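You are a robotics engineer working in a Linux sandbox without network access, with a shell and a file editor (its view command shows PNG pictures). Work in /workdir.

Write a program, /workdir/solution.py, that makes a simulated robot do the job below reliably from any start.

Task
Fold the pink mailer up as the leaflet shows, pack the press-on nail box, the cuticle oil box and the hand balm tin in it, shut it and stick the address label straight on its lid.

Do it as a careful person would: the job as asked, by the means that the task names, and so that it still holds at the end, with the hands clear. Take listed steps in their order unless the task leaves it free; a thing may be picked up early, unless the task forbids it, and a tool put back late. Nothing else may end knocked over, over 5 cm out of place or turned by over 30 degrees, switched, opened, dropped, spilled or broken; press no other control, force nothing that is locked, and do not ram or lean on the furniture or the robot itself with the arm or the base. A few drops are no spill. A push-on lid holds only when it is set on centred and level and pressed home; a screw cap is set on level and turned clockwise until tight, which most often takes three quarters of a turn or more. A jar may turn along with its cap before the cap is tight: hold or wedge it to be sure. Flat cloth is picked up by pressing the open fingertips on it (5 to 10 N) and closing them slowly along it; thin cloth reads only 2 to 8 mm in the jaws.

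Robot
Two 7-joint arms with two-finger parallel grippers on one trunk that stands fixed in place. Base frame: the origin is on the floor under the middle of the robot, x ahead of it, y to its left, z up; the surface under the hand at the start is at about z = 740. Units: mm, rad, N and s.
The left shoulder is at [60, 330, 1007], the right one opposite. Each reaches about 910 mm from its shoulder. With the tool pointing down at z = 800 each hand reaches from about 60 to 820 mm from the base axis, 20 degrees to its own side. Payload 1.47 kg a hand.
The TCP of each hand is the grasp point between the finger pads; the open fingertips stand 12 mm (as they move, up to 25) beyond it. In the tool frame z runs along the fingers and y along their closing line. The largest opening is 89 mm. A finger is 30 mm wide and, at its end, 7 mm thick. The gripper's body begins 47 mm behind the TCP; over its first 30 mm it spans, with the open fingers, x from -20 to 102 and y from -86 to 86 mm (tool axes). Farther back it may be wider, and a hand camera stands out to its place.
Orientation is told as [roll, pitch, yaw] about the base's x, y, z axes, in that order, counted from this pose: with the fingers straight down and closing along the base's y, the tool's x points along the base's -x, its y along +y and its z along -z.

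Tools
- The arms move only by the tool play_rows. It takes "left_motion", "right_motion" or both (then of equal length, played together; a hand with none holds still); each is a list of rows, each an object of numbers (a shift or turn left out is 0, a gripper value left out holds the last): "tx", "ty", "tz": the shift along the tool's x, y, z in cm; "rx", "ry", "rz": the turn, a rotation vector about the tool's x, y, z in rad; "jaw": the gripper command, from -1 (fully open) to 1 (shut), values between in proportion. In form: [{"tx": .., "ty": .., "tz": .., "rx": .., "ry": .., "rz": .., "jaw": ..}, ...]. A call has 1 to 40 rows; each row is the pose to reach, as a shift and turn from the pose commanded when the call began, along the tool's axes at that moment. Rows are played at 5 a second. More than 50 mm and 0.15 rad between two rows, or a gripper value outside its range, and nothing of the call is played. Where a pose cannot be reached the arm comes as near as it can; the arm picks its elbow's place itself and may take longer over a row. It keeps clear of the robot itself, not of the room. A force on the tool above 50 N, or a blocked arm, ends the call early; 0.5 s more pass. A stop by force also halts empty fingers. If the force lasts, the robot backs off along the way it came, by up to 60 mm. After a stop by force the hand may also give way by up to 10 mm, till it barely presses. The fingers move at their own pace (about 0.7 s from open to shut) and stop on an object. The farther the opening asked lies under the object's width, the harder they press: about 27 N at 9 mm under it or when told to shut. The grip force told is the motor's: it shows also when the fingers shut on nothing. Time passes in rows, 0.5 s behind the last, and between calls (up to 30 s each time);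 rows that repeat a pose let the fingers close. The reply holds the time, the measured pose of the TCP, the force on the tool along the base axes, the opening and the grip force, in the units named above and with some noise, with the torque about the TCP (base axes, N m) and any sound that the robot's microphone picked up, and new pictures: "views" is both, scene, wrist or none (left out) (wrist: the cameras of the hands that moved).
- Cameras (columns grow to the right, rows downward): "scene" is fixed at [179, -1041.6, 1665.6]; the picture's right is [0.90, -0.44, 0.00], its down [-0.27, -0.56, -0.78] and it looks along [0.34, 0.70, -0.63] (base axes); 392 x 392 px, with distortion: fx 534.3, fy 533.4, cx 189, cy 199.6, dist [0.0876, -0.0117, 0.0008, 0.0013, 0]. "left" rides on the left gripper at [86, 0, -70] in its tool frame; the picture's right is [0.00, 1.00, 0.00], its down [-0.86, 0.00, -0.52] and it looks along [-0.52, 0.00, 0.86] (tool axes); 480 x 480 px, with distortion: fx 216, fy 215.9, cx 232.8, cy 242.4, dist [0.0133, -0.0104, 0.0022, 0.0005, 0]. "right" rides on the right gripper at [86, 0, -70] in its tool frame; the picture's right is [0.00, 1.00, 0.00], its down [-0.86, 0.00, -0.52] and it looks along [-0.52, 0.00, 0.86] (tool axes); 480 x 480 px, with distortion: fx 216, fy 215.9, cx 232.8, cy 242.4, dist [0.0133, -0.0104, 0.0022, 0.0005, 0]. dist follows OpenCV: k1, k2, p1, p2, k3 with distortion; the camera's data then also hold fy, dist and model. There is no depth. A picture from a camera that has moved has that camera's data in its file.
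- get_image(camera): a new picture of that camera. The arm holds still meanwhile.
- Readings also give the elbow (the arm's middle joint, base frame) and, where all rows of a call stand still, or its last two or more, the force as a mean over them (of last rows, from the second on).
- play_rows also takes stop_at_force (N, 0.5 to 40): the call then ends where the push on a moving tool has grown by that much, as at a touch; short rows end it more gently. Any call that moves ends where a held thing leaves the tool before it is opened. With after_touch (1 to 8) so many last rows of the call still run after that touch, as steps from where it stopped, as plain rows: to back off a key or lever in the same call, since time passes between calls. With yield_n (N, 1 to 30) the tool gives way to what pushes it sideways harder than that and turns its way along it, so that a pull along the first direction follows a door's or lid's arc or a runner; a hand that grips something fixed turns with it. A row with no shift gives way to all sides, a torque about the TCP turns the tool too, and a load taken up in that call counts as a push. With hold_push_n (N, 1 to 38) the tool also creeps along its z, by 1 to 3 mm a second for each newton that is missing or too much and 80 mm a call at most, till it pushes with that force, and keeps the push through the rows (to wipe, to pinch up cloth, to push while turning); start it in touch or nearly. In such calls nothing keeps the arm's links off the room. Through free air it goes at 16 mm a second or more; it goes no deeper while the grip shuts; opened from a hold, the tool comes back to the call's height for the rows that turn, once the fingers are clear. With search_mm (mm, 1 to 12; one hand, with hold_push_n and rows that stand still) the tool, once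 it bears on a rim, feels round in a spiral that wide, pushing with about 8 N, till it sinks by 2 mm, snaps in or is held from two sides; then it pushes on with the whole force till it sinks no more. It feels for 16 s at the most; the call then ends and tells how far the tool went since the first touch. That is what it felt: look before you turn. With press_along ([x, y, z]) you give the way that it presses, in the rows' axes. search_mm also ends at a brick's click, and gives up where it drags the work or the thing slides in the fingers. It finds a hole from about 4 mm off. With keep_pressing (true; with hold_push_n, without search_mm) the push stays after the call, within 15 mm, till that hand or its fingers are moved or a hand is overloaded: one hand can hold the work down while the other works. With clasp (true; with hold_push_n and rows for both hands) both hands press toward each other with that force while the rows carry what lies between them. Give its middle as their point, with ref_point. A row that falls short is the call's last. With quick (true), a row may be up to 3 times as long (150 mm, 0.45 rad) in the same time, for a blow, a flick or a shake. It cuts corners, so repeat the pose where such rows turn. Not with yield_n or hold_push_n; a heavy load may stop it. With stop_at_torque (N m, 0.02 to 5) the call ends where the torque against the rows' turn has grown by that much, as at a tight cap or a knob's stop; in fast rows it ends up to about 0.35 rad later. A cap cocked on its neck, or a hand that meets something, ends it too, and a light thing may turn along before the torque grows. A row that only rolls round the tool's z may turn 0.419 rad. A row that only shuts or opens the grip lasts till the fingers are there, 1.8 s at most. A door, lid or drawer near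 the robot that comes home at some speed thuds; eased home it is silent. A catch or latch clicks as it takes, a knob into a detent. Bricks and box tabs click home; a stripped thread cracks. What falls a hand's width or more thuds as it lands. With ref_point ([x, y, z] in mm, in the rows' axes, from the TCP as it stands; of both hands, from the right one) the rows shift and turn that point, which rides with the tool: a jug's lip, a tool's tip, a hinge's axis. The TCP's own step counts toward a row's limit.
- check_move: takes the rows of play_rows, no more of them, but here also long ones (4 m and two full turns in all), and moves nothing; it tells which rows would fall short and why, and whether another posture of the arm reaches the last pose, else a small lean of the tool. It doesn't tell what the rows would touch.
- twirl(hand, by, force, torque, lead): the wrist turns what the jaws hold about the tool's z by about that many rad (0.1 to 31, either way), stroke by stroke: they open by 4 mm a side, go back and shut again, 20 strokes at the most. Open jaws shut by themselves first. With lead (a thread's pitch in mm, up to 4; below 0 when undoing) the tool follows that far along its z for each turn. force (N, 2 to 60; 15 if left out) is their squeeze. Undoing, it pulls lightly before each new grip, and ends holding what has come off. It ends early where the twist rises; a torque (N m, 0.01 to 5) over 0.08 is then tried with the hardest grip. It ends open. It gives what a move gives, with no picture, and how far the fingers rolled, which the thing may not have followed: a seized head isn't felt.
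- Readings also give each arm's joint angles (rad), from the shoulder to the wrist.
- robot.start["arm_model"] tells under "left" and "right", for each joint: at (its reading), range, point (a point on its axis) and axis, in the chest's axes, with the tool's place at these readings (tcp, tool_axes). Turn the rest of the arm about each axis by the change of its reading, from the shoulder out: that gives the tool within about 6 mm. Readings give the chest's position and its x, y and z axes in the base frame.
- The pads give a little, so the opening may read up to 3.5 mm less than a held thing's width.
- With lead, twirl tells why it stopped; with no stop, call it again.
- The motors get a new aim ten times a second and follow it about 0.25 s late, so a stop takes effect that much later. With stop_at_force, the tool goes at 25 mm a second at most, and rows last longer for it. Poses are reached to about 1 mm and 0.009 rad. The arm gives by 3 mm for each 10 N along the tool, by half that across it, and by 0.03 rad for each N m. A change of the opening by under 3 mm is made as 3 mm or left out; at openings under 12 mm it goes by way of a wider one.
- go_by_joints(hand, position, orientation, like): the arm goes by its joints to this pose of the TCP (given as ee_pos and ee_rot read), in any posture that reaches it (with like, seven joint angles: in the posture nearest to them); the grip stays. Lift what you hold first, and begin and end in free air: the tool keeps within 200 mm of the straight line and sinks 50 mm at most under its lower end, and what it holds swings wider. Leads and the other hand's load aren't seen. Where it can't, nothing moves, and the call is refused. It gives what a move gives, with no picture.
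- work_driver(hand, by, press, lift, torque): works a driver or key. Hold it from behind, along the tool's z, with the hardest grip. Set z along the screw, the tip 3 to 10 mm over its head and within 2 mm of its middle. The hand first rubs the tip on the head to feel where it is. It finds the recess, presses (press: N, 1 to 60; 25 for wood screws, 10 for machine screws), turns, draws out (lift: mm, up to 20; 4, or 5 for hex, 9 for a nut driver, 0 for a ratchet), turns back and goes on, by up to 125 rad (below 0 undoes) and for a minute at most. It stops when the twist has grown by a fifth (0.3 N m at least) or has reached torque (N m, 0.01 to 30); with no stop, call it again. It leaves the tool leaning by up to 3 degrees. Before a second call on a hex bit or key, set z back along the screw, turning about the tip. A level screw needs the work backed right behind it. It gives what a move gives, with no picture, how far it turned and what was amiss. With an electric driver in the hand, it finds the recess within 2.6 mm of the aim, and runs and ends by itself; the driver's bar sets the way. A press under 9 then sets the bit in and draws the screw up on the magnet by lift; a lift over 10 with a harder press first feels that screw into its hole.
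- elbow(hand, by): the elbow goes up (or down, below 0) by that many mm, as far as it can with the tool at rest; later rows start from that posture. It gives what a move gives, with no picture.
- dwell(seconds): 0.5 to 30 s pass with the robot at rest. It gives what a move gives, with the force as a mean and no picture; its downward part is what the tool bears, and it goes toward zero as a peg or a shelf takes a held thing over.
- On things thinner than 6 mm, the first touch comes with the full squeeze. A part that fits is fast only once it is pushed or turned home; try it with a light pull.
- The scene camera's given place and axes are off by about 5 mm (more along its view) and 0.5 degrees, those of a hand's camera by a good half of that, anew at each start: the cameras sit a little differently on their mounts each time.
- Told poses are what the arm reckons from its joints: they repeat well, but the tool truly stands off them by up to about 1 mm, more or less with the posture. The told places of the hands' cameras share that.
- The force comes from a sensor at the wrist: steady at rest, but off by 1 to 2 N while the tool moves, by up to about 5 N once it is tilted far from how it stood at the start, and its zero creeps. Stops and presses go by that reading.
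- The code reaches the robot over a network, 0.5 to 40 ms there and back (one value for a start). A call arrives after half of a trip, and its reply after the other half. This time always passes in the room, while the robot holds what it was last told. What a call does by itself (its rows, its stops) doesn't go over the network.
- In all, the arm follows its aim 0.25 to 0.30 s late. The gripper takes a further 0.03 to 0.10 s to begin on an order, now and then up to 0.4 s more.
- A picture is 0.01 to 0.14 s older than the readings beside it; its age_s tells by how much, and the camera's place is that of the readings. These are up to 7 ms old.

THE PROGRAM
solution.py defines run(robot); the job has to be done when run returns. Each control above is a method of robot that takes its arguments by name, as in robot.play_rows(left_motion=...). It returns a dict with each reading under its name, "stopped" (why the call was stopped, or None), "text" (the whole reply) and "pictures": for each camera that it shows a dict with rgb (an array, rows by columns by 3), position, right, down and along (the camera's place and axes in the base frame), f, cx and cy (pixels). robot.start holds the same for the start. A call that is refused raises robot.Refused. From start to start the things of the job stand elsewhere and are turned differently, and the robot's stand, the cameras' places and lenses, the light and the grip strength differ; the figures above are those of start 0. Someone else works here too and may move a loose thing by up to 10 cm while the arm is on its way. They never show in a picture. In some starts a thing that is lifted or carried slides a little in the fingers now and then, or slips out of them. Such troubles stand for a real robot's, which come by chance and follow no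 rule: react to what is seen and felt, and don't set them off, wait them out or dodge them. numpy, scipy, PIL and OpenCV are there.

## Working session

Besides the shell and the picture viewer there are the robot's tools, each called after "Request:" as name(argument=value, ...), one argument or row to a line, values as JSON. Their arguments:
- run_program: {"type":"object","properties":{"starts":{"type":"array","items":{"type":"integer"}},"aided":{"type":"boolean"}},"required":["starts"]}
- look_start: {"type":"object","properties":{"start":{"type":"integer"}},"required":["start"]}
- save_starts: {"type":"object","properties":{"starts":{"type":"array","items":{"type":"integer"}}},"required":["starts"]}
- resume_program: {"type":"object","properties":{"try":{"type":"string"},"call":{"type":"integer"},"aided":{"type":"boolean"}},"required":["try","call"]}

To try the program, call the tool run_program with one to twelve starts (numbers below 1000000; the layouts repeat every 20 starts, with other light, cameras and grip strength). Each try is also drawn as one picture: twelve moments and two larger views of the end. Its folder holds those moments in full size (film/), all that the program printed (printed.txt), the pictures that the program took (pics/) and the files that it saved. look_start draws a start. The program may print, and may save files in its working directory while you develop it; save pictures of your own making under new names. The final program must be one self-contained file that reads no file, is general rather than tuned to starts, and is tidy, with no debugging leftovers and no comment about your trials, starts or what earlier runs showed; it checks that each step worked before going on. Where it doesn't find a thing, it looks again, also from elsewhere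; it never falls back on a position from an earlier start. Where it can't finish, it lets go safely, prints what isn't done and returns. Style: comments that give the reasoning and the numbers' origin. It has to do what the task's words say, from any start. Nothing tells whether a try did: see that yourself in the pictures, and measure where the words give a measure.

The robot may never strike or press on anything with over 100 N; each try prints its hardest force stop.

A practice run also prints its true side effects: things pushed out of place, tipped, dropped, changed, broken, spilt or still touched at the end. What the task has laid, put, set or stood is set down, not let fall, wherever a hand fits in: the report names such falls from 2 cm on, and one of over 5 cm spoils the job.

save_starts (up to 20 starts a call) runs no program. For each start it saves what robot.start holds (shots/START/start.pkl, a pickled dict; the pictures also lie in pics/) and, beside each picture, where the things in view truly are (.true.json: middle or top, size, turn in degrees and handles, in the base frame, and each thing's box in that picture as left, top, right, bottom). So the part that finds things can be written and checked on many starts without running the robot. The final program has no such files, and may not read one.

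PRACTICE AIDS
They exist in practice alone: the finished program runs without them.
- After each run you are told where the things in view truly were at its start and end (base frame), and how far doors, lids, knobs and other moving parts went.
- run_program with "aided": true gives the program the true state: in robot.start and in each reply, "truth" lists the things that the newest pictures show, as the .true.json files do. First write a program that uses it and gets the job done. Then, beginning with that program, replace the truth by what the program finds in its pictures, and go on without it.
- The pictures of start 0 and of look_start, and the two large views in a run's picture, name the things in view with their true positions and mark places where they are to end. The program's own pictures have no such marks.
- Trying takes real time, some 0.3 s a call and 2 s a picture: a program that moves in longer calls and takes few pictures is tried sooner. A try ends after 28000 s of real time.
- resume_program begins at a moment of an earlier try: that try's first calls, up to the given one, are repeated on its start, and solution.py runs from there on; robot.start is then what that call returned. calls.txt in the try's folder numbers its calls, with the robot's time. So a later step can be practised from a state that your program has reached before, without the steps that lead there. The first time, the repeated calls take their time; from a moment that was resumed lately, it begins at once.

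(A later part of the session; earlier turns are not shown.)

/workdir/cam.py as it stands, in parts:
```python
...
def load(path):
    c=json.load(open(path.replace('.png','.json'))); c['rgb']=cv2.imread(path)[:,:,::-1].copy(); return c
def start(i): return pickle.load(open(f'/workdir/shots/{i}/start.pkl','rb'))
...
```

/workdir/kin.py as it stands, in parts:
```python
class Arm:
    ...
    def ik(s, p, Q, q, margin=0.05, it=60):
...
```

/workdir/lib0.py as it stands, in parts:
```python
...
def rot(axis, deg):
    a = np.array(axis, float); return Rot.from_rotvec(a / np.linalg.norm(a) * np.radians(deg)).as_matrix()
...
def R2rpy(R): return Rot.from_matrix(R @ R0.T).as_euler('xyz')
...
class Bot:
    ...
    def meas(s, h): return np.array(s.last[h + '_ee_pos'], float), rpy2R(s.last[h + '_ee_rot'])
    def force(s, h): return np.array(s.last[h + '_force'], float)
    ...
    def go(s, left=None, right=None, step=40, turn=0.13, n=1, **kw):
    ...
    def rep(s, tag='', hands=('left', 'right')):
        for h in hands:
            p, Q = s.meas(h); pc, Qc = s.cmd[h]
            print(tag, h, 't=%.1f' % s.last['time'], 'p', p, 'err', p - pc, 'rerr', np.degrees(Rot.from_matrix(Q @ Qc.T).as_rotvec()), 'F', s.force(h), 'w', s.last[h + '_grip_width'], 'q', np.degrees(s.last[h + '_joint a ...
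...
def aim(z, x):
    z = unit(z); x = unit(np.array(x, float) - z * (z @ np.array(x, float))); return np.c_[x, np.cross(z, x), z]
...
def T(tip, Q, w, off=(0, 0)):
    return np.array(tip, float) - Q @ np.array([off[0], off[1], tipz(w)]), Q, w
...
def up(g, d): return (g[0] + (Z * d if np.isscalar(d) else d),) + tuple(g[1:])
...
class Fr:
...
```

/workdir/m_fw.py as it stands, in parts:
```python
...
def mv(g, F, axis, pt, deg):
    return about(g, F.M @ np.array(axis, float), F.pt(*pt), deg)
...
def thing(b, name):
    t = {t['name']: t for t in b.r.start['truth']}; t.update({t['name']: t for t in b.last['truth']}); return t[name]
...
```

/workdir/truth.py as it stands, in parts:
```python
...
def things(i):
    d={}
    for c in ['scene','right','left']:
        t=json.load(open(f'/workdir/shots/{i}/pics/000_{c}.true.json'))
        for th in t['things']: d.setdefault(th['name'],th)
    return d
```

```bash
cd /workdir; cat kin.py geo.py cam.py truth.py dev.py mont.py zoom.py pr.sh; cat shots/0/pics/*scene*.true.json | python3 -c "
import json,sys
d=json.load(sys.stdin)
for t in (d if isinstance(d,list) else d.get('things',d)): print(t)
" | cut -c1-400
```

```text
class Arm:
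    def __init__(s, start, h):
        m = start['arm_model'][h]
        C = np.array(start['chest axes'], float); c = np.array(start['chest position'], float)
        s.q0 = np.array(m['at']); s.lim = np.array(m['range'])
        s.pt = np.array(m['point']) @ C + c
        s.ax = np.array(m['axis']) @ C; s.ax /= np.linalg.norm(s.ax, axis=1)[:, None]
        s.tcp = np.array(m['tcp']) @ C + c
        s.R = Rot.from_matrix((np.array(m['tool_axes']) @ C).T).as_matrix()
        s.Kx = np.array([[[0, -a[2], a[1]], [a[2], 0, -a[0]], [-a[1], a[0], 0]] for a in s.ax]); s.K2 = s.Kx @ s.Kx
    def fk(s, q):
        d = q - s.q0
        E = np.eye(3) + np.sin(d)[:, None, None] * s.Kx + (1 - np.cos(d))[:, None, None] * s.K2
        R = np.eye(3); t = np.zeros(3); P = np.zeros((7, 3)); A = np.zeros((7, 3))
        for i in range(7):
            P[i] = R @ s.pt[i] + t; A[i] = R @ s.ax[i]
            R = R @ E[i]; t = P[i] - R @ s.pt[i]
        return R @ s.tcp + t, R @ s.R, P, A
    def ik(s, p, Q, q, margin=0.05, it=60):
        q = np.array(q, float); lo, hi = s.lim[:, 0] + margin, s.lim[:, 1] - margin
        for k in range(it):
            p1, Q1, P, A = s.fk(q)
            e = np.r_[(p - p1) / 300, cv2.Rodrigues(Q @ Q1.T)[0].ravel()]
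            if np.abs(e).max() < 3e-4: return q, True
            J = np.vstack([np.cross(A, p1 - P).T / 300, A.T])
            free = np.ones(7)
            for _ in range(3):
                Jf = J * free
                dq = Jf.T @ np.linalg.solve(Jf @ Jf.T + 2e-3 * np.eye(6), e)
                out = ((q + dq < lo) & (dq < 0) & (q < lo + 1e-3)) | ((q + dq > hi) & (dq > 0) & (q > hi - 1e-3))
                if not out.any(): break
                free[out] = 0
            q = np.clip(q + dq * min(1, 0.3 / (np.abs(dq).max() + 1e-9)), lo, hi)
        return q, False
# offline collision model, all in the mailer frame (u,v,w), table top w=0
TH=2.6
def H(axis,pt,deg):
    R=rot(axis,deg); pt=np.array(pt,float); A=np.eye(4); A[:3,:3]=R; A[:3,3]=pt-R@pt; return A
def panels(a):
    g=lambda k:a.get(k,0); h=TH/2; out={}
    out['base']=(np.eye(4),[(-98.2,-59),(98.2,-59),(98.2,59),(-98.2,59)])
    F=H(-X,(0,-59,h),g('FW')); Bk=H(X,(0,59,h),g('BW')); Ld=Bk@H(X,(0,118,h),g('L')); Tk=Ld@H(X,(0,232,h),g('TF'))
    out['FW']=(F,[(-94.8,-117.6),(94.8,-117.6),(94.8,-59),(-94.8,-59)])
    out['BW']=(Bk,[(-94.8,59),(94.8,59),(94.8,118),(-94.8,118)])
    out['L']=(Ld,[(-87.5,118),(87.5,118),(87.5,232),(-87.5,232)])
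    out['TF']=(Tk,[(-82,232),(82,232),(82,268),(77,279),(66,284),(-66,284),(-77,279),(-82,268)])
    for s,n in ((1,'R'),(-1,'L')):
        m=lambda P:[(s*u,v) for u,v in P]
        O=H(-s*Y,(s*98.2,0,h),g(n+'OW')); Tp=O@H(-s*Y,(s*157.3,0,h),g(n+'WT')); I=Tp@H(-s*Y,(s*164.1,0,h),g(n+'IW'))
        out[n+'OW']=(O,m([(98.2,-59),(157.3,-59),(157.3,59),(98.2,59)]))
        out[n+'WT']=(Tp,m([(157.3,-55.5),(164.1,-55.5),(164.1,55.5),(157.3,55.5)]))
        out[n+'IW']=(I,m([(164.1,-55.5),(221.5,-52.5),(221.5,52.5),(164.1,55.5)]))
        ear=[(94.8,61.2),(146,61.2),(149,64),(149,99.5),(124,113),(94.8,115.5)]
        out[n+'FE']=(F@H(-s*Y,(s*94.8,0,h),g(n+'FE')),m([(u,-v) for u,v in ear]))
        out[n+'BE']=(Bk@H(-s*Y,(s*94.8,0,h),g(n+'BE')),m(ear))
        out[n+'LW']=(Ld@H(-s*Y,(s*87.5,0,h),g(n+'LW')),m([(87.5,120),(100,124),(114,134),(126,149),(135,168),(135,207),(87.5,224)]))
    return out
def hand_boxes(w):
    t=tipz(w); B=[]
    def box(n,lo,hi,R=np.eye(3)): lo,hi=np.array(lo,float),np.array(hi,float); B.append((n,(lo+hi)/2,np.abs(hi-lo)/2,R))
    def bar(n,a,b,hx,hy):
        a,b=np.array([0,*a],float),np.array([0,*b],float); d=b-a; L=np.linalg.norm(d); d/=L
        B.append((n,(a+b)/2,np.array([hx,hy,L/2]),np.c_[X,np.cross(d,X),d]))
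    for s,n in ((1,'+'),(-1,'-')):
        y=w/2
        box('pad'+n,(-15,s*y,t-38),(15,s*(y+6),t)); box('rib'+n,(-8,s*(y+6),t-42),(8,s*(y+12.6),t-7.5))
        bar('link'+n,(s*(y+8),t-41),(s*(y+24),t-59),13,6); bar('knuckle'+n,(s*(y+20),t-58),(s*(y+44-w*0.08),t-68),10,7)
        bar('inner'+n,(s*(y+9),t-44),(s*18,-55),13,6); bar('outer'+n,(s*(y+42-w*0.08),t-68),(s*40,-95),8,7)
    box('palm',(-22,-50,-47),(22,50,-65)); box('body',(-30,-54,-65),(30,54,-150)); box('wrist',(-42,-42,-150),(42,42,-290))
    box('xbox',(-58,-20,-80),(-28,20,-130)); box('cam',(66,-16,-52),(106,16,-92)); box('camarm',(30,-6,-80),(80,6,-125))
    return B
def box_pts(c,h,R,step=5):
    g=[np.linspace(-x,x,max(2,int(2*x/step)+2)) for x in h]
    P=np.stack(np.meshgrid(*g,indexing='ij'),-1).reshape(-1,3)
    P=P[(np.abs(np.abs(P)-h)<1e-6).any(1)]
    return P@R.T+c
_hp={}
def hand_pts(w):
    k=round(w)
    if k not in _hp:
        Ps=[];ns=[]
        for n,c,h,R in hand_boxes(k):
            P=box_pts(c,h,R,2.5 if n[:3] in('pad','rib') else 5 if h.max()<30 else 9); Ps.append(P); ns+=[n]*len(P)
        _hp[k]=(np.vstack(Ps),np.array(ns))
    return _hp[k]
def sd_box(P,c,h,R):
    d=np.abs((P-c)@R)-h; return np.linalg.norm(np.maximum(d,0),axis=1)+np.minimum(d.max(1),0)
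def sd_panel(P,A,poly):
    q=(P-A[:3,3])@A[:3,:3]; poly=np.array(poly,float); e=np.roll(poly,-1,0)-poly; n=np.c_[e[:,1],-e[:,0]]; n/=np.linalg.norm(n,axis=1)[:,None]
    if ((poly.mean(0)-poly[0])@n[0])>0: n=-n
    d=np.c_[(q[:,:2]@n.T-(poly*n).sum(1)).max(1),np.abs(q[:,2]-TH/2)-TH/2]
    return np.linalg.norm(np.maximum(d,0),axis=1)+np.minimum(d.max(1),0)
def clear(pose,a=None,other=None,edge=-1e4,within=8,base=np.eye(4)):
    p,Q,w=pose; P,ns=hand_pts(w); P=P@Q.T+p; res=[]
    def add(n,d):
        i=d.argmin()
        if d[i]<(within if n!='hand' else 40): res.append((round(float(d[i]),1),n,str(ns[i])))
    add('table',sd_box(P,np.array([0,edge+1e4,-15]),np.array([1e4,1e4,15]),np.eye(3)) if edge>-1e4 else P[:,2])
    if a is not None:
        for n,(A,poly) in panels(a).items(): add(n,sd_panel(P,base@A,poly))
    if other is not None:
        p2,Q2,w2=other; add('hand',np.min([sd_box(P,Q2@c+p2,h,Q2@R) for n,c,h,R in hand_boxes(w2)],0))
    return ' '.join('%s/%s:%s'%(n,k,d) for d,n,k in sorted(res))
def draw(a,poses,views=((-70,25),(-20,25)),s=1.1,size=520,edge=None,ctr=(0,20,70),base=np.eye(4)):
    faces=[]
    for n,(A,poly) in panels(a).items():
        A=base@A; faces.append((np.array([[u,v,TH/2] for u,v in poly])@A[:3,:3].T+A[:3,3],(190,170,250)))
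    for k,(p,Q,w) in enumerate(poses):
        for n,c,h,R in hand_boxes(w):
            for ax in range(3):
                for sg in(-1,1):
                    i,j=[x for x in range(3) if x!=ax]; F=np.zeros((4,3)); F[:,ax]=sg*h[ax]; F[:,i]=np.array([-1,1,1,-1])*h[i]; F[:,j]=np.array([-1,-1,1,1])*h[j]
                    faces.append(((F@R.T+c)@Q.T+p,(90,90,90) if n not in('palm','body','wrist') else [(240,220,200),(200,240,210)][k%2]))
    out=[]
    for az,el in views:
        d=np.array([np.cos(np.radians(az))*np.cos(np.radians(el)),np.sin(np.radians(az))*np.cos(np.radians(el)),np.sin(np.radians(el))]); r=np.cross(Z,d); r/=np.linalg.norm(r); up=np.cross(d,r)
        im=np.full((size,size,3),255,np.uint8); zb=np.full((size,size),-1e9); yy,xx=np.mgrid[:size,:size]
        for F,col in faces:
            F=F-ctr; q=np.c_[F@r*s+size/2,size/2-F@up*s]; z=F@d; m=np.zeros((size,size),np.uint8); cv2.fillPoly(m,[q.round().astype(np.int32)],1); cv2.polylines(m,[q.round().astype(np.int32)],True,2)
            k=np.linalg.lstsq(np.c_[q,np.ones(len(q))],z,rcond=None)[0]; zz=np.clip(k[0]*xx+k[1]*yy+k[2],z.min(),z.max())+(m==2)*1.0; vis=(m>0)&(zz>zb); zb[vis]=zz[vis]; im[vis]=col; im[vis&(m==2)]=0
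        out.append(im)
    return np.hstack(out)
import numpy as np, cv2, json, pickle
def K(c): return np.array([[c['f'],0,c['cx']],[0,c.get('fy',c['f']),c['cy']],[0,0,1.0]])
def Rc(c): return np.array([c['right'],c['down'],c['along']],float)
def rays(c,px):
    px=np.asarray(px,float).reshape(-1,1,2)
    n=cv2.undistortPoints(px,K(c),np.array(c['dist'],float)).reshape(-1,2)
    return np.c_[n,np.ones(len(n))]@Rc(c)
def onplane(c,px,z):
    d=rays(c,px); p=np.array(c['position'],float)
    return p+d*((z-p[2])/d[:,2])[:,None]
def proj(c,P):
    q=(np.asarray(P,float).reshape(-1,3)-np.array(c['position']))@Rc(c).T
    x=q[:,0]/q[:,2]; y=q[:,1]/q[:,2]; k1,k2,p1,p2,k3=c['dist']
    r2=x*x+y*y; g=1+k1*r2+k2*r2*r2+k3*r2**3
    xd=x*g+2*p1*x*y+p2*(r2+2*x*x); yd=y*g+p1*(r2+2*y*y)+2*p2*x*y
    return np.c_[c['f']*xd+c['cx'],c.get('fy',c['f'])*yd+c['cy']]
def load(path):
    c=json.load(open(path.replace('.png','.json'))); c['rgb']=cv2.imread(path)[:,:,::-1].copy(); return c
def start(i): return pickle.load(open(f'/workdir/shots/{i}/start.pkl','rb'))
def tri(cs,pxs):
    A=np.zeros((3,3)); b=np.zeros(3)
    for c,px in zip(cs,pxs):
        d=rays(c,px)[0]; d/=np.linalg.norm(d); M=np.eye(3)-np.outer(d,d); A+=M; b+=M@np.array(c['position'])
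    return np.linalg.solve(A,b)
def ortho(c,o,u,v,w,h,s):
    # picture of the plane o+a*u+b*v, a in [-w/2,w/2] to the right, b up
    a,b=np.meshgrid((np.arange(int(w*s))+.5)/s-w/2, h/2-(np.arange(int(h*s))+.5)/s)
    P=np.array(o)+a[...,None]*np.array(u)+b[...,None]*np.array(v)
    q=proj(c,P.reshape(-1,3)).reshape(a.shape+(2,)).astype(np.float32)
    return cv2.remap(np.ascontiguousarray(c['rgb'][:,:,::-1]),q[...,0],q[...,1],cv2.INTER_CUBIC)
import json
def things(i):
    d={}
    for c in ['scene','right','left']:
        t=json.load(open(f'/workdir/shots/{i}/pics/000_{c}.true.json'))
        for th in t['things']: d.setdefault(th['name'],th)
    return d
exec(open('/workdir/lib0.py').read()); exec(open('/workdir/kin.py').read())
from cam import *
from truth import things
X,Y,Z=np.eye(3)
exec(open('/workdir/geo.py').read())
import sys,glob,cv2,numpy as np,os
# mont.py run cam size idx...   (idx: picture numbers, or 'last:N')
run=sorted(glob.glob('/workdir/runs/%s*'%sys.argv[1]))[-1] if sys.argv[1]!='-' else sorted(glob.glob('/workdir/runs/*'))[-1]
cams=sys.argv[2].split(','); S=int(sys.argv[3])
fs=sorted(f for f in glob.glob(run+'/pics/*.png') if any(f.endswith(c+'.png') for c in cams))
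a=sys.argv[4:]
if a and a[0].startswith('last'): fs=fs[-int(a[0][5:]):]
elif a: fs=[f for f in fs if int(os.path.basename(f)[:3]) in map(int,a)]
ims=[cv2.resize(cv2.imread(f),(S,S),interpolation=cv2.INTER_AREA if S<400 else cv2.INTER_CUBIC) for f in fs]
for im,f in zip(ims,fs): cv2.putText(im,os.path.basename(f)[:-4],(5,15),0,0.5,(0,255,255),1)
n=min(len(ims),max(1,1280//S))
while len(ims)%n: ims.append(ims[0]*0)
cv2.imwrite('/workdir/v/a.png',np.vstack([np.hstack(ims[i:i+n]) for i in range(0,len(ims),n)])); print(run,[os.path.basename(f) for f in fs])
import cv2,numpy as np,glob,sys
run=sorted(glob.glob('/workdir/runs/*'))[-1]; cam=sys.argv[1]; n=int(sys.argv[2]); x0,y0,sz=map(int,sys.argv[3:6])
fs=sorted(glob.glob(run+'/pics/*%s.png'%cam))[-n:]
def crop(f): 
    im=cv2.imread(f)[y0:y0+sz,x0:x0+sz]; im=(255*(im/255.)**0.8).astype(np.uint8); return cv2.resize(im,(300,300),interpolation=cv2.INTER_CUBIC)
a=[crop(f) for f in fs]
while len(a)%4: a.append(a[0]*0)
cv2.imwrite('/workdir/v/a.png',np.vstack([np.hstack(a[i:i+4]) for i in range(0,len(a),4)]))
#!/bin/bash
d=$(ls -d /workdir/runs/${1:-}* | tail -1); cut -c1-${3:-260} $d/printed.txt | sed -n "${2:-1,200}p"
{'name': 'pink mailer', 'centre': [543.0, -113.0, 741.0], 'size': [196.0, 118.0, 3.0], 'yaw': -74.0, 'tilt': 0, 'foot_top_z': [740.0, 743.0], 'box': [114, 212, 200, 274]}
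{'name': 'press-on nail box', 'centre': [511.0, 213.0, 748.0], 'size': [85.0, 52.0, 17.0], 'yaw': -100.0, 'tilt': 0, 'foot_top_z': [740.0, 757.0], 'box': [90, 163, 113, 187]}
{'name': 'pink mailer inside', 'top': [546.0, -112.0, 743.0], 'size': [152.0, 91.0], 'yaw': -74.0}
{'name': 'cuticle oil box', 'centre': [623.0, 210.0, 750.0], 'size': [80.0, 26.0, 20.0], 'yaw': 48.0, 'tilt': 0, 'foot_top_z': [740.0, 760.0], 'box': [132, 155, 145, 174]}
{'name': 'hand balm tin', 'centre': [696.0, 126.0, 749.0], 'size': [50.0, 50.0, 18.0], 'yaw': -86.0, 'tilt': 0, 'foot_top_z': [740.0, 758.0]}
{'name': 'address label', 'centre': [532.0, -436.0, 815.0], 'size': [96.0, 64.0, 0.0], 'yaw': -99.0, 'tilt': 0, 'foot_top_z': [815.0, 816.0], 'box': [192, 293, 237, 337]}
{'name': 'pink mailer right outer wall', 'centre': [579.0, -236.0, 741.0], 'moves': 'turns', 'axis': [-0.96, -0.28, 0.0], 'pivot': [570.0, -207.0, 741.0], 'now': -0.0, 'shut_open': [90.0, 0.0], 'box': [164, 249, 217, 288]}
{'name': 'pink mailer right front ear', 'centre': [493.0, -254.0, 741.0], 'handles': [[503.0, -273.0, 741.0]], 'moves': 'turns', 'axis': [-0.96, -0.28, 0.0], 'pivot': [484.0, -229.0, 741.0], 'now': -0.0, 'shut_open': [90.0, 0.0], 'box': [144, 273, 176, 295]}
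{'name': 'pink mailer right wall top', 'centre': [588.0, -267.0, 741.0], 'moves': 'turns', 'axis': [-0.96, -0.28, 0.0], 'pivot': [587.0, -264.0, 741.0], 'now': 0.0, 'shut_open': [90.0, 0.0], 'box': [182, 263, 217, 288]}
{'name': 'pink mailer right inner wall', 'centre': [597.0, -298.0, 741.0], 'handles': [[603.0, -319.0, 741.0]], 'moves': 'turns', 'axis': [-0.96, -0.28, 0.0], 'pivot': [589.0, -270.0, 741.0], 'now': 0.0, 'shut_open': [90.0, 0.0], 'box': [183, 263, 234, 298]}
{'name': 'pink mailer right back ear', 'centre': [660.0, -205.0, 741.0], 'handles': [[662.0, -226.0, 741.0]], 'moves': 'turns', 'axis': [-0.96, -0.28, 0.0], 'pivot': [655.0, -179.0, 741.0], 'now': 0.0, 'shut_open': [90.0, 0.0], 'box': [200, 238, 226, 259]}
{'name': 'pink mailer front wall', 'centre': [458.0, -138.0, 741.0], 'moves': 'turns', 'axis': [-0.28, 0.96, 0.0], 'pivot': [486.0, -130.0, 741.0], 'now': 0.0, 'shut_open': [90.0, 0.0], 'box': [96, 233, 162, 286]}
{'name': 'label feeder', 'centre': [583.0, -443.0, 777.0], 'size': [120.0, 118.0, 75.0], 'yaw': -99.0, 'tilt': 0, 'foot_top_z': [740.0, 815.0], 'box': [204, 281, 276, 360]}
{'name': 'pink mailer back wall', 'centre': [628.0, -88.0, 741.0], 'moves': 'turns', 'axis': [0.28, -0.96, 0.0], 'pivot': [599.0, -96.0, 741.0], 'now': -0.0, 'shut_open': [90.0, 0.0], 'box': [151, 204, 216, 248]}
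{'name': 'pink mailer left inner wall', 'centre': [488.0, 72.0, 741.0], 'handles': [[482.0, 93.0, 741.0]], 'moves': 'turns', 'axis': [0.96, 0.28, 0.0], 'pivot': [496.0, 44.0, 741.0], 'now': 0.0, 'shut_open': [90.0, 0.0], 'box': [88, 193, 133, 220]}
{'name': 'pink mailer left wall top', 'centre': [497.0, 41.0, 741.0], 'moves': 'turns', 'axis': [0.96, 0.28, 0.0], 'pivot': [498.0, 38.0, 741.0], 'now': 0.0, 'shut_open': [90.0, 0.0], 'box': [100, 202, 135, 221]}
```

View /workdir/start0/pics/000_right.png

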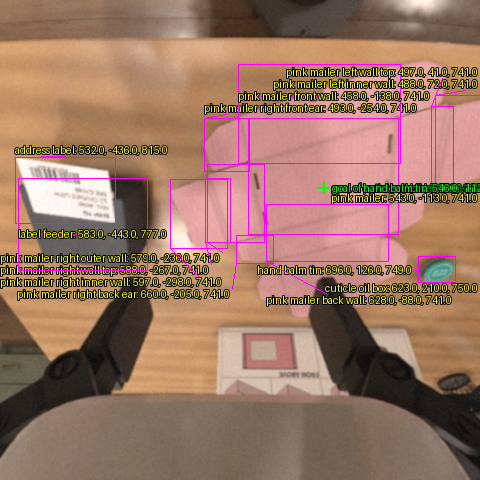

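```bash
cd /workdir; cat runs/048_start0/printed.txt | cut -c1-250; echo; cat runs/047_start0/printed.txt | cut -c1-250; echo; cat runs/046_start0/printed.txt | cut -c1-250; awk '/^def lab/,/^def run/' runs/048_start0/solution.py; python3 mont.py 048 right 320 last:8
```

```text
shut [533.0, -436.0, 821.0] -99.0 0 [815.0, 826.0] [583.0, -443.0, 777.0] 0 [-4.9  0.9  7.3] [-0.8 -0.4  0.9] 0.3
2 [533.0, -436.0, 821.0] -99.0 0 [815.0, 827.0] [583.0, -443.0, 777.0] 0 [-2.4  0.4  2.7] [-0.7 -0.5 -0.9] 0.3
4 [534.0, -436.0, 821.0] -99.0 0 [815.0, 827.0] [583.0, -443.0, 777.0] 0 [-0.4  0.7 -5.5] [-0.5 -0.2 -2.2] 0.3
6 [534.0, -436.0, 822.0] -99.0 1 [816.0, 829.0] [583.0, -444.0, 778.0] 1 [  1.5   0.1 -10.6] [ 0.4 -0.6 -2.5] 0.3
9 [536.0, -435.0, 825.0] -99.0 2 [818.0, 832.0] [584.0, -443.0, 780.0] 2 [  5.    1.  -12.6] [ 1.5  0.1 -2.3] 0.3
12 [535.0, -436.0, 826.0] -99.0 16 [815.0, 837.0] [582.0, -443.0, 777.0] 0 [ 0.3 -0.2  0.2] [ 0.9 -0.7  0.5] 0.3
16 [534.0, -436.0, 828.0] -99.0 21 [815.0, 841.0] [582.0, -443.0, 777.0] 0 [ 0.3 -0.3  0.3] [ 0.3 -0.6 -0.4] 0.3
24 [532.0, -435.0, 832.0] -98.0 30 [815.0, 849.0] [582.0, -443.0, 777.0] 0 [ 0.  -0.2  0.6] [ 0.5 -0.4 -0.1] 0.3

 right t=474.8 p [ 496.6 -430.6  829.9] err [ 0.4 -0.3 -0.1] rerr [0.  0.2 0. ] F [ 0.1 -0.2  0. ] w 19.5 q [  99.   -4. -114.  154.  173.   35.  -91.]
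shut [532.0, -436.0, 821.0] -99.0 0 [815.0, 826.0] [582.0, -443.0, 777.0] 0 [ 0.9 -0.3  2.7] [ 0.5 -0.3  0.4] 0.3
2 [532.0, -436.0, 821.0] -99.0 0 [815.0, 826.0] [582.0, -443.0, 777.0] 0 [ 5.2 -0.2  1.2] [ 2.4 -0.7  0.3] 0.3
4 [532.0, -436.0, 821.0] -99.0 0 [815.0, 826.0] [582.0, -443.0, 777.0] 0 [10.5 -2.1  0.2] [ 4.3 -1.   0.3] 0.3
6 [531.0, -436.0, 821.0] -99.0 0 [815.0, 826.0] [581.0, -443.0, 777.0] 0 [12.7 -2.2  0.2] [ 5.4 -1.4  0.3] 0.3
8 [529.0, -435.0, 821.0] -99.0 0 [815.0, 826.0] [579.0, -443.0, 777.0] 0 [12.  -1.5  0.4] [ 4.9 -1.2  0.3] 0.3
12 [524.0, -434.0, 821.0] -99.0 0 [815.0, 826.0] [574.0, -442.0, 777.0] 0 [ 9.7 -2.   0.5] [ 3.7 -0.8  0.4] 0.3
16 [520.0, -434.0, 821.0] -99.0 0 [815.0, 826.0] [571.0, -442.0, 777.0] 0 [ 8.4 -0.9  0.3] [ 4.2 -1.2  0.7] 0.3
24 [513.0, -433.0, 821.0] -99.0 0 [815.0, 826.0] [563.0, -440.0, 777.0] 0 [10.3 -1.9  0.2] [ 4.2 -1.1  0.8] 0.3

shut [532.0, -436.0, 822.0] -99.0 0 [815.0, 829.0] [583.0, -443.0, 777.0] 0 [-13.5   1.7  16.9] [0.11, -0.14, 0.11] 0.3
50 [532.0, -436.0, 824.0] -99.0 0 [815.0, 832.0] [583.0, -443.0, 777.0] 0 [-8.7  1.8 10.8] [0.08, 0.02, 0.13] 0.3
60 [532.0, -436.0, 825.0] -99.0 0 [815.0, 834.0] [583.0, -443.0, 777.0] 0 [-4.   0.8  6.8] [0.12, 0.04, 0.1] 0.3
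70 [532.0, -436.0, 825.0] -99.0 0 [815.0, 836.0] [583.0, -443.0, 777.0] 0 [-0.4  0.8  3.4] [0.05, 0.04, 0.24] 0.3
80 [532.0, -436.0, 826.0] -99.0 0 [815.0, 837.0] [583.0, -443.0, 777.0] 0 [-0.5  0.3  3.7] [0.09, 0.04, 0.26] 0.3
90 [532.0, -436.0, 826.0] -99.0 0 [815.0, 837.0] [583.0, -443.0, 777.0] 0 [0.1 0.5 3.2] [0.11, 0.05, 0.06] 0.3
100 [532.0, -436.0, 826.0] -99.0 0 [815.0, 837.0] [583.0, -443.0, 777.0] 0 [-0.7 -0.1  2.5] [0.12, 0.05, 0.18] 0.3
110 [532.0, -436.0, 826.0] -99.0 0 [815.0, 836.0] [583.0, -443.0, 777.0] 0 [-0.6 -0.1  2.7] [0.13, 0.03, 0.0] 0.3
7 [532.0, -436.0, 826.0] -99.0 0 [815.0, 836.0] [583.0, -443.0, 777.0] 0 [-2.  -0.9 -1.8] [0.06, 0.1, 0.04] 0.3
9 [532.0, -436.0, 826.0] -99.0 0 [815.0, 836.0] [583.0, -443.0, 777.0] 0 [-2.9 -1.  -2.2] [0.06, 0.13, 0.05] 0.3
11 [532.0, -436.0, 826.0] -99.0 0 [815.0, 836.0] [583.0, -443.0, 777.0] 0 [-2.5 -0.4 -3.5] [0.04, 0.1, 0.08] 0.3
13 [532.0, -436.0, 826.0] -99.0 0 [815.0, 836.0] [583.0, -443.0, 777.0] 0 [-0.5 -0.4 -3.2] [0.04, 0.03, 0.04] 0.3
def lab(b, tag=''):
    t = thing(b, 'address label'); f = thing(b, 'label feeder'); print(tag, t['centre'], t['yaw'], t['tilt'], t['foot_top_z'], f['centre'], f['tilt'], b.force('right'), b.meas('right')[0] - b.cmd['right'][0], b.last['right_grip_width'])
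def run(robot):
/workdir/runs/048_start0 ['264_right.png', '265_right.png', '266_right.png', '267_right.png', '268_right.png', '269_right.png', '270_right.png', '271_right.png']
```

View /workdir/v/a.png

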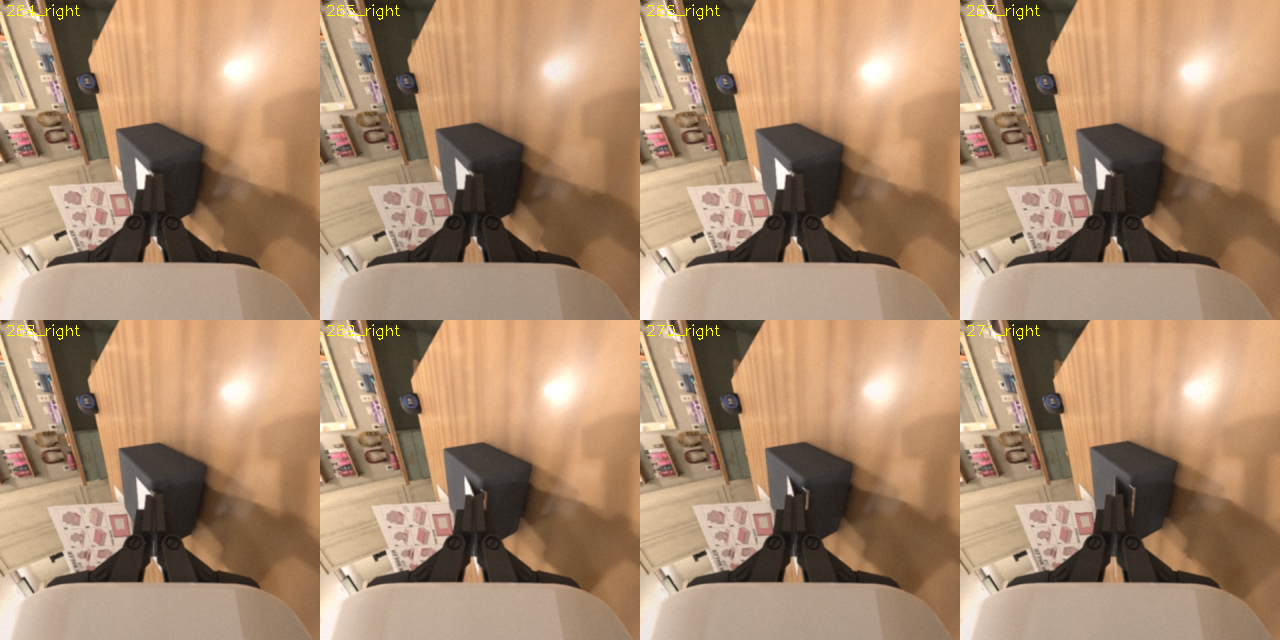

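```bash
cd /workdir; cat > /tmp/reach1.py <<'EOF'
exec(open('/workdir/dev.py').read())
rng=np.random.default_rng(0)
def best(arm,p,Q,seeds):
    out=[]
    for q in seeds:
        q,ok=arm.ik(p,Q,q,margin=0.05,it=40)
        if ok: out.append((np.minimum(q-arm.lim[:,0],arm.lim[:,1]-q).min(),q))
    return max(out,key=lambda t:t[0]) if out else (-1,None)
def Lg(L,e,psi,cam,u=40):
    zf=np.array([0,np.cos(np.radians(e)),-np.sin(np.radians(e))]); c,s=np.cos(np.radians(psi)),np.sin(np.radians(psi))
    z=zf*c-X*s; x=cam*(X*c+zf*s)
    return L(T(np.array([u*np.sign(psi+.1),-10.7,0])-zf*(4+15*abs(s)),aim(z,x),0))
for i in (0,3,7,10,13):
    st=start(i); arm=Arm(st,'right'); t=things(i)['address label']; L=Fr(t['centre'],rot(Z,t['yaw']))
    print(i,t['centre'],t['yaw'])
    q0=np.array(st['right_joint angles'])
    seeds=[q0]+[np.r_[q0[:4]+rng.normal(0,.4,4),rng.uniform(-2,2),rng.uniform(0,2.5),rng.uniform(-2.5,2.5)] for k in range(10)]
    for e in (10,30,45):
      for psi in (-45,0,30,60,90):
        s=''
        for cam in (1,-1):
            m,q=best(arm,*Lg(L,e,psi,cam)[:2],seeds); s+='   cam%+d m=%3.0f %-40s'%(cam,np.degrees(m),'' if q is None else np.degrees(q).round().astype(int))
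        if i in (0,7): print('  e',e,'psi',psi,s)
EOF
time python3 /tmp/reach1.py
```

```text
0 [532.0, -436.0, 815.0] -99.0
  e 10 psi -45    cam+1 m= 39 [ -91  -54  118  142  -75   38 -111]       cam-1 m= 39 [-98 -46 124 142 -81  47  71]           
  e 10 psi 0    cam+1 m= 24 [-106   46   62  157  150   58 -126]       cam-1 m= 17 [-64  19  33 161 158  73  82]           
  e 10 psi 30    cam+1 m= 36 [-105   41   55  145   97   48  -82]       cam-1 m= 37 [-112   81   46  134 -104  -29  -95]    
  e 10 psi 60    cam+1 m= 58 [-92  49  42 123  55  66 -52]              cam-1 m= 55 [-62  39  10 121  72  85 120]           
  e 10 psi 90    cam+1 m= 53 [-75  65  35  89  34  95 -37]              cam-1 m= 51 [-28  63 -28  84  73 127 122]           
  e 30 psi -45    cam+1 m= 38 [ -29   25   51  143 -100   84 -137]       cam-1 m= 38 [ -38   31   61  143 -104   91   42]    
  e 30 psi 0    cam+1 m= 19 [-93  68  70 162  11 -66  19]              cam-1 m= 22 [ -1  33 -28 159 -21 -73 -78]           
  e 30 psi 30    cam+1 m= 36 [-108   29   69  145   94   32  -53]       cam-1 m= 45 [-106   58   49  136 -104  -25  -65]    
  e 30 psi 60    cam+1 m= 57 [-91  42  44 124  52  62 -28]              cam-1 m= 31 [-60  32  11 122  67  79 144]           
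  e 30 psi 90    cam+1 m= 54 [-73  64  34  89  36  96 -18]              cam-1 m= 24 [-52  57   4  87  54 110 151]           
  e 45 psi -45    cam+1 m= 18 [ -37   22   56  139  -91   76 -157]       cam-1 m= 42 [-44  27  65 139 -94  81  23]           
  e 45 psi 0    cam+1 m= 21 [-89  30  74 160  24 -37  44]              cam-1 m= 35 [-114   45   81  146 -135   22   -2]    
  e 45 psi 30    cam+1 m= 38 [-105   21   73  143   76   28  -20]       cam-1 m= 37 [-124   75   74  144  -67   19  -96]    
  e 45 psi 60    cam+1 m= 59 [-86  37  42 122  48  64  -9]              cam-1 m= 27 [-115   78   73  125  -10   48 -148]    
  e 45 psi 90    cam+1 m= 57 [-69  61  28  88  40  99  -5]              cam-1 m= 20 [ -97   93   70   91   -2   86 -155]    
3 [553.0, -314.0, 815.0] -61.0
7 [531.0, -294.0, 815.0] -85.0
  e 10 psi -45    cam+1 m= 40 [  47   27   -3  141  -93   81 -109]       cam-1 m= 40 [ 49  27  -4 141 -93  80  71]           
  e 10 psi 0    cam+1 m= 16 [ 114  -24 -131  163  159   73 -107]       cam-1 m= 10 [-33  16  22 164 165  77  85]           
  e 10 psi 30    cam+1 m= 33 [  81  -50 -117  148   98   38  -88]       cam-1 m= 31 [-48  22  16 150 109  73 101]           
  e 10 psi 60    cam+1 m= 56 [ -3  43 -36 125  89 109 -66]              cam-1 m= 55 [-36  36   0 126  77  89 117]           
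  e 10 psi 90    cam+1 m= 63 [-31  55  -2  93  58 110 -54]              cam-1 m= 48 [-34  54   1  93  56 109 127]           
  e 30 psi -45    cam+1 m= 39 [  33   17    6  141  -89   70 -136]       cam-1 m= 40 [ 23  17  17 141 -90  73  44]           
  e 30 psi 0    cam+1 m= 18 [ -4  29  -4 163 -12 -72  89]              cam-1 m= 18 [ -5  29  -3 163 -12 -72 -91]           
  e 30 psi 30    cam+1 m= 42 [  79  -70 -120  137 -127  -11  133]       cam-1 m= 31 [-40   8  17 150 105  54 129]           
  e 30 psi 60    cam+1 m= 55 [  1  35 -38 126  84  99 -43]              cam-1 m= 35 [-29  29  -6 127  74  84 140]           
  e 30 psi 90    cam+1 m= 64 [-37  54   5  94  54 107 -31]              cam-1 m= 29 [-28  54  -6  93  60 112 146]           
  e 45 psi -45    cam+1 m= 24 [-58 -92 104 141  56  36 111]              cam-1 m= 43 [ -5  18  42 138 -85  72  24]           
  e 45 psi 0    cam+1 m= 18 [  9  10 -18 163 -19 -39  97]              cam-1 m= 29 [  77  -60  -95  152 -131   36  -14]    
  e 45 psi 30    cam+1 m= 35 [-24   4   6 146  91  44 -25]              cam-1 m= 40 [ 102  -39 -135  133 -114  -28  -31]    
  e 45 psi 60    cam+1 m= 57 [  3  32 -38 124  78  94 -24]              cam-1 m= 17 [-22  27 -10 125  70  82 158]           
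  e 45 psi 90    cam+1 m= 64 [-40  54   9  94  53 105 -15]              cam-1 m= 15 [-23  55 -12  92  64 116 160]           
10 [656.0, -427.0, 815.0] -103.0
13 [544.0, -252.0, 815.0] -71.0
real	0m4.546s
user	0m4.470s
sys	0m0.110s
```

```bash
cd /workdir; awk '/^def run/,0' runs/044_start0/solution.py; cut -c1-400 runs/044_start0/printed.txt | head -30;  awk '/^def run/,0' runs/043_start0/solution.py; cut -c1-500 runs/043_start0/printed.txt | head
```

```text
def run(robot):
    b = Bot(robot)
    for sx in (1, -1):
        fly(b, right=(np.array([520, -330, 950.]), aim(-Z, sx * Y), 30), left=(np.array([450, 300, 1000.]), R0, 0))
        b.rep('start', ['right'])
        for e in (60, 45, 30, 15):
            out = []
            for i, c, yaw in LAB:
                L = Fr(c + [815.3], rot(Z, yaw))
                Q = aim([0, cs(e)[0], -cs(e)[1]], -sx * X)
                g = L(T([0, -16, 0], Q, 30))
                r = chk(b, 'right', [up(g, 80), back(g, 40), g, up(g, 80)])
                t = r['text']
                if i == 2: print(sx, e, t[:400])
                out.append('x' if 'short' in t else '.')
            print(sx, e, ''.join(out))

start right t=3.0 p [ 520.4 -330.6  949.7] err [ 0.4 -0.6 -0.3] rerr [ 0.2  0.2 -0.1] F [ 0.  -0.1 -0.1] w 29.6 q [-94.   6.  96. 120.  -7.  61. -85.]
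1 60 every row is in reach
1 60 ....................
1 45 every row is in reach
1 45 ....................
1 30 every row is in reach
1 30 ...................x
1 15 every row is in reach
1 15 x...xx.xxx.x...xx..x
start right t=10.3 p [ 520.1 -330.   950.1] err [0.1 0.  0.1] rerr [ 0.1  0.2 -0.1] F [ 0.  -0.2  0.1] w 29.6 q [-106.    2.  107.  120.   -2.   60.   92.]
-1 60 every row is in reach
-1 60 ....................
-1 45 every row is in reach
-1 45 ....................
-1 30 every row is in reach
-1 30 ......x............x
-1 15 every row is in reach
-1 15 x...xxxxxx.x..xxx..x
def run(robot):
    b = Bot(robot)
    t = thing(b, 'address label'); L = Fr(t['centre'][:2] + [815.3], rot(Z, t['yaw']))
    Q = aim(-X, -Y)
    G = lambda w, du=0: L(T([48 - 18 + du, -8 - 18, 0], Q, 0))[:2] + (w,)
    fly(b, right=up(G(20, 50), 60), left=(np.array([440, -230, 900.]), aim([0.35, -0.75, -0.55], -Z + X * 0), 89), views='both')
    b.go(right=G(20, 50)); b.go(right=G(20), views='both'); b.rep('at', ['right'])
    b.go(right=G(0), n=5, views='both'); print(b.last['right_grip_width'])
    g = G(0)
    for k, (a, dz) in enumerate(((10, 0), (20, 4), (25, 15), (25, 40), (0, 50))):
        b.go(right=up(mv(g, L, -X, (0, 32, 0), a), dz), step=5, left=b.cmd['left'], views='both')
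        t = thing(b, 'address label'); print(a, dz, t['centre'], t['yaw'], t['tilt'], t['size'], t['foot_top_z'], b.force('right'))
   ! right hand out of reach, approached as far as the arm can: row 1 (row 1: joint 2, 7 at its end (1 is at the shoulder); short by 26.0 mm and 0.0 rad)
   ! right hand out of reach, approached as far as the arm can: row 1 (row 1: joint 2, 7 at its end (1 is at the shoulder); short by 30.0 mm and 0.017 rad)
at right t=478.9 p [ 491.1 -528.4  867.1] err [0. 0. 0.] rerr [0. 0. 0.] F [ 0.5 -0.4  0.5] w 19.5 q [  80. -116.  -85.   86.  -27.   97. -175.]
   ! right hand out of reach, approached as far as the arm can: row 1 (row 1: joint 2, 7 at its end (1 is at the shoulder); short by 8.0 mm and 0.017 rad)
0.0
10 0 [534.0, -436.0, 810.0] -99.0 0 [96.0, 64.0, 0.0] [805.0, 816.0] [ 0.5 -0.5  0.9]
20 4 [532.0, -436.0, 815.0] -99.0 0 [96.0, 64.0, 0.0] [815.0, 816.0] [ 0.5 -0.7  0.3]
25 15 [532.0, -436.0, 815.0] -99.0 0 [96.0, 64.0, 0.0] [815.0, 816.0] [ 0.5 -0.7  0.5]
25 40 [532.0, -436.0, 815.0] -99.0 0 [96.0, 64.0, 0.0] [815.0, 816.0] [ 0.6 -0.5  0.6]
0 50 [532.0, -436.0, 815.0] -99.0 0 [96.0, 64.0, 0.0] [815.0, 816.0] [ 0.8 -0.6  0.9]
```

```bash
cd /workdir; cat >> m_fw.py <<'EOF'
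def byj(b, h, g, like=None):
    kw = {} if like is None else {'like': [float(x) for x in np.radians(like)]}
    b.last = b.r.go_by_joints(hand=h, position=[float(x) for x in g[0]], orientation=[float(x) for x in R2rpy(g[1])], **kw); b.cmd[h] = b.meas(h)
def lab(b, tag=''):
    t = thing(b, 'address label'); f = thing(b, 'label feeder'); print(tag, 'L', t['centre'], t['tilt'], t['foot_top_z'], 'Fd', f['centre'], f['tilt'], 'F', b.force('right').round(), 'T', np.array(b.last['right_ft_torque']) * 10, b.last['right_grip_width'])
EOF
python3 - <<'EOF'
from truth import things
for i in range(20):
    t=things(i); print(i,t['address label']['centre'],t['address label']['yaw'],t['pink mailer']['centre'],t['pink mailer']['yaw'])
EOF
cat > m_exp.py <<'EOF'
def run(robot):
    b = Bot(robot)
    t = thing(b, 'address label'); L = Fr(t['centre'][:2] + [815.3], rot(Z, t['yaw']))
    var = {532: 'lift', 553: 'rollv', 531: 'pitch'}.get(int(t['centre'][0]), 'lift')
    Q = aim(-X, -Y)
    G = lambda w, du=0: L(T([48 - 12 + du, -27, 0], Q, 0))[:2] + (w,)
    byj(b, 'right', up(G(20, 50), 60), [-60, 60, 25, 89, 40, 100, -40]); b.rep('at', ['right'])
    b.go(right=G(20, 30)); b.go(right=G(20), views='wrist')
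    b.go(right=G(0), n=5, views='both'); lab(b, var)
    g = G(0)
    for k in range(1, 9):
        if var == 'lift': p = up(g, 2 * k)
        if var == 'rollv': p = mv(g, L, -Y, (24, 0, 0), 5 * k)
        if var == 'pitch': p = up(mv(g, L, -X, (0, -10.7, 0), 20), 2 * k)
        b.go(right=p, n=2, views='wrist'); lab(b, k)
EOF
cat lib0.py m_fw.py m_exp.py > solution.py
```

```text
0 [532.0, -436.0, 815.0] -99.0 [543.0, -113.0, 741.0] -74.0
1 [614.0, -435.0, 815.0] -96.0 [591.0, -167.0, 741.0] -109.0
2 [481.0, -393.0, 815.0] -83.0 [489.0, -63.0, 741.0] -96.0
3 [553.0, -314.0, 815.0] -61.0 [553.0, 11.0, 741.0] -81.0
4 [558.0, -429.0, 815.0] -95.0 [552.0, -115.0, 741.0] -78.0
5 [590.0, -250.0, 815.0] -82.0 [541.0, 91.0, 741.0] -83.0
6 [538.0, -340.0, 815.0] -96.0 [550.0, -32.0, 741.0] -98.0
7 [531.0, -294.0, 815.0] -85.0 [506.0, 24.0, 741.0] -70.0
8 [537.0, -437.0, 815.0] -92.0 [502.0, -87.0, 741.0] -93.0
9 [527.0, -396.0, 815.0] -91.0 [556.0, -98.0, 741.0] -97.0
10 [656.0, -427.0, 815.0] -103.0 [592.0, -117.0, 741.0] -112.0
11 [538.0, -395.0, 815.0] -90.0 [566.0, -60.0, 741.0] -103.0
12 [524.0, -391.0, 815.0] -86.0 [487.0, -73.0, 741.0] -73.0
13 [544.0, -252.0, 815.0] -71.0 [567.0, 63.0, 741.0] -85.0
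14 [601.0, -344.0, 815.0] -95.0 [558.0, 16.0, 741.0] -91.0
15 [556.0, -308.0, 815.0] -80.0 [562.0, -9.0, 741.0] -59.0
16 [517.0, -253.0, 815.0] -77.0 [496.0, 41.0, 741.0] -95.0
17 [602.0, -306.0, 815.0] -78.0 [560.0, 21.0, 741.0] -110.0
18 [484.0, -355.0, 815.0] -74.0 [488.0, 1.0, 741.0] -76.0
19 [482.0, -438.0, 815.0] -100.0 [507.0, -167.0, 741.0] -57.0
```

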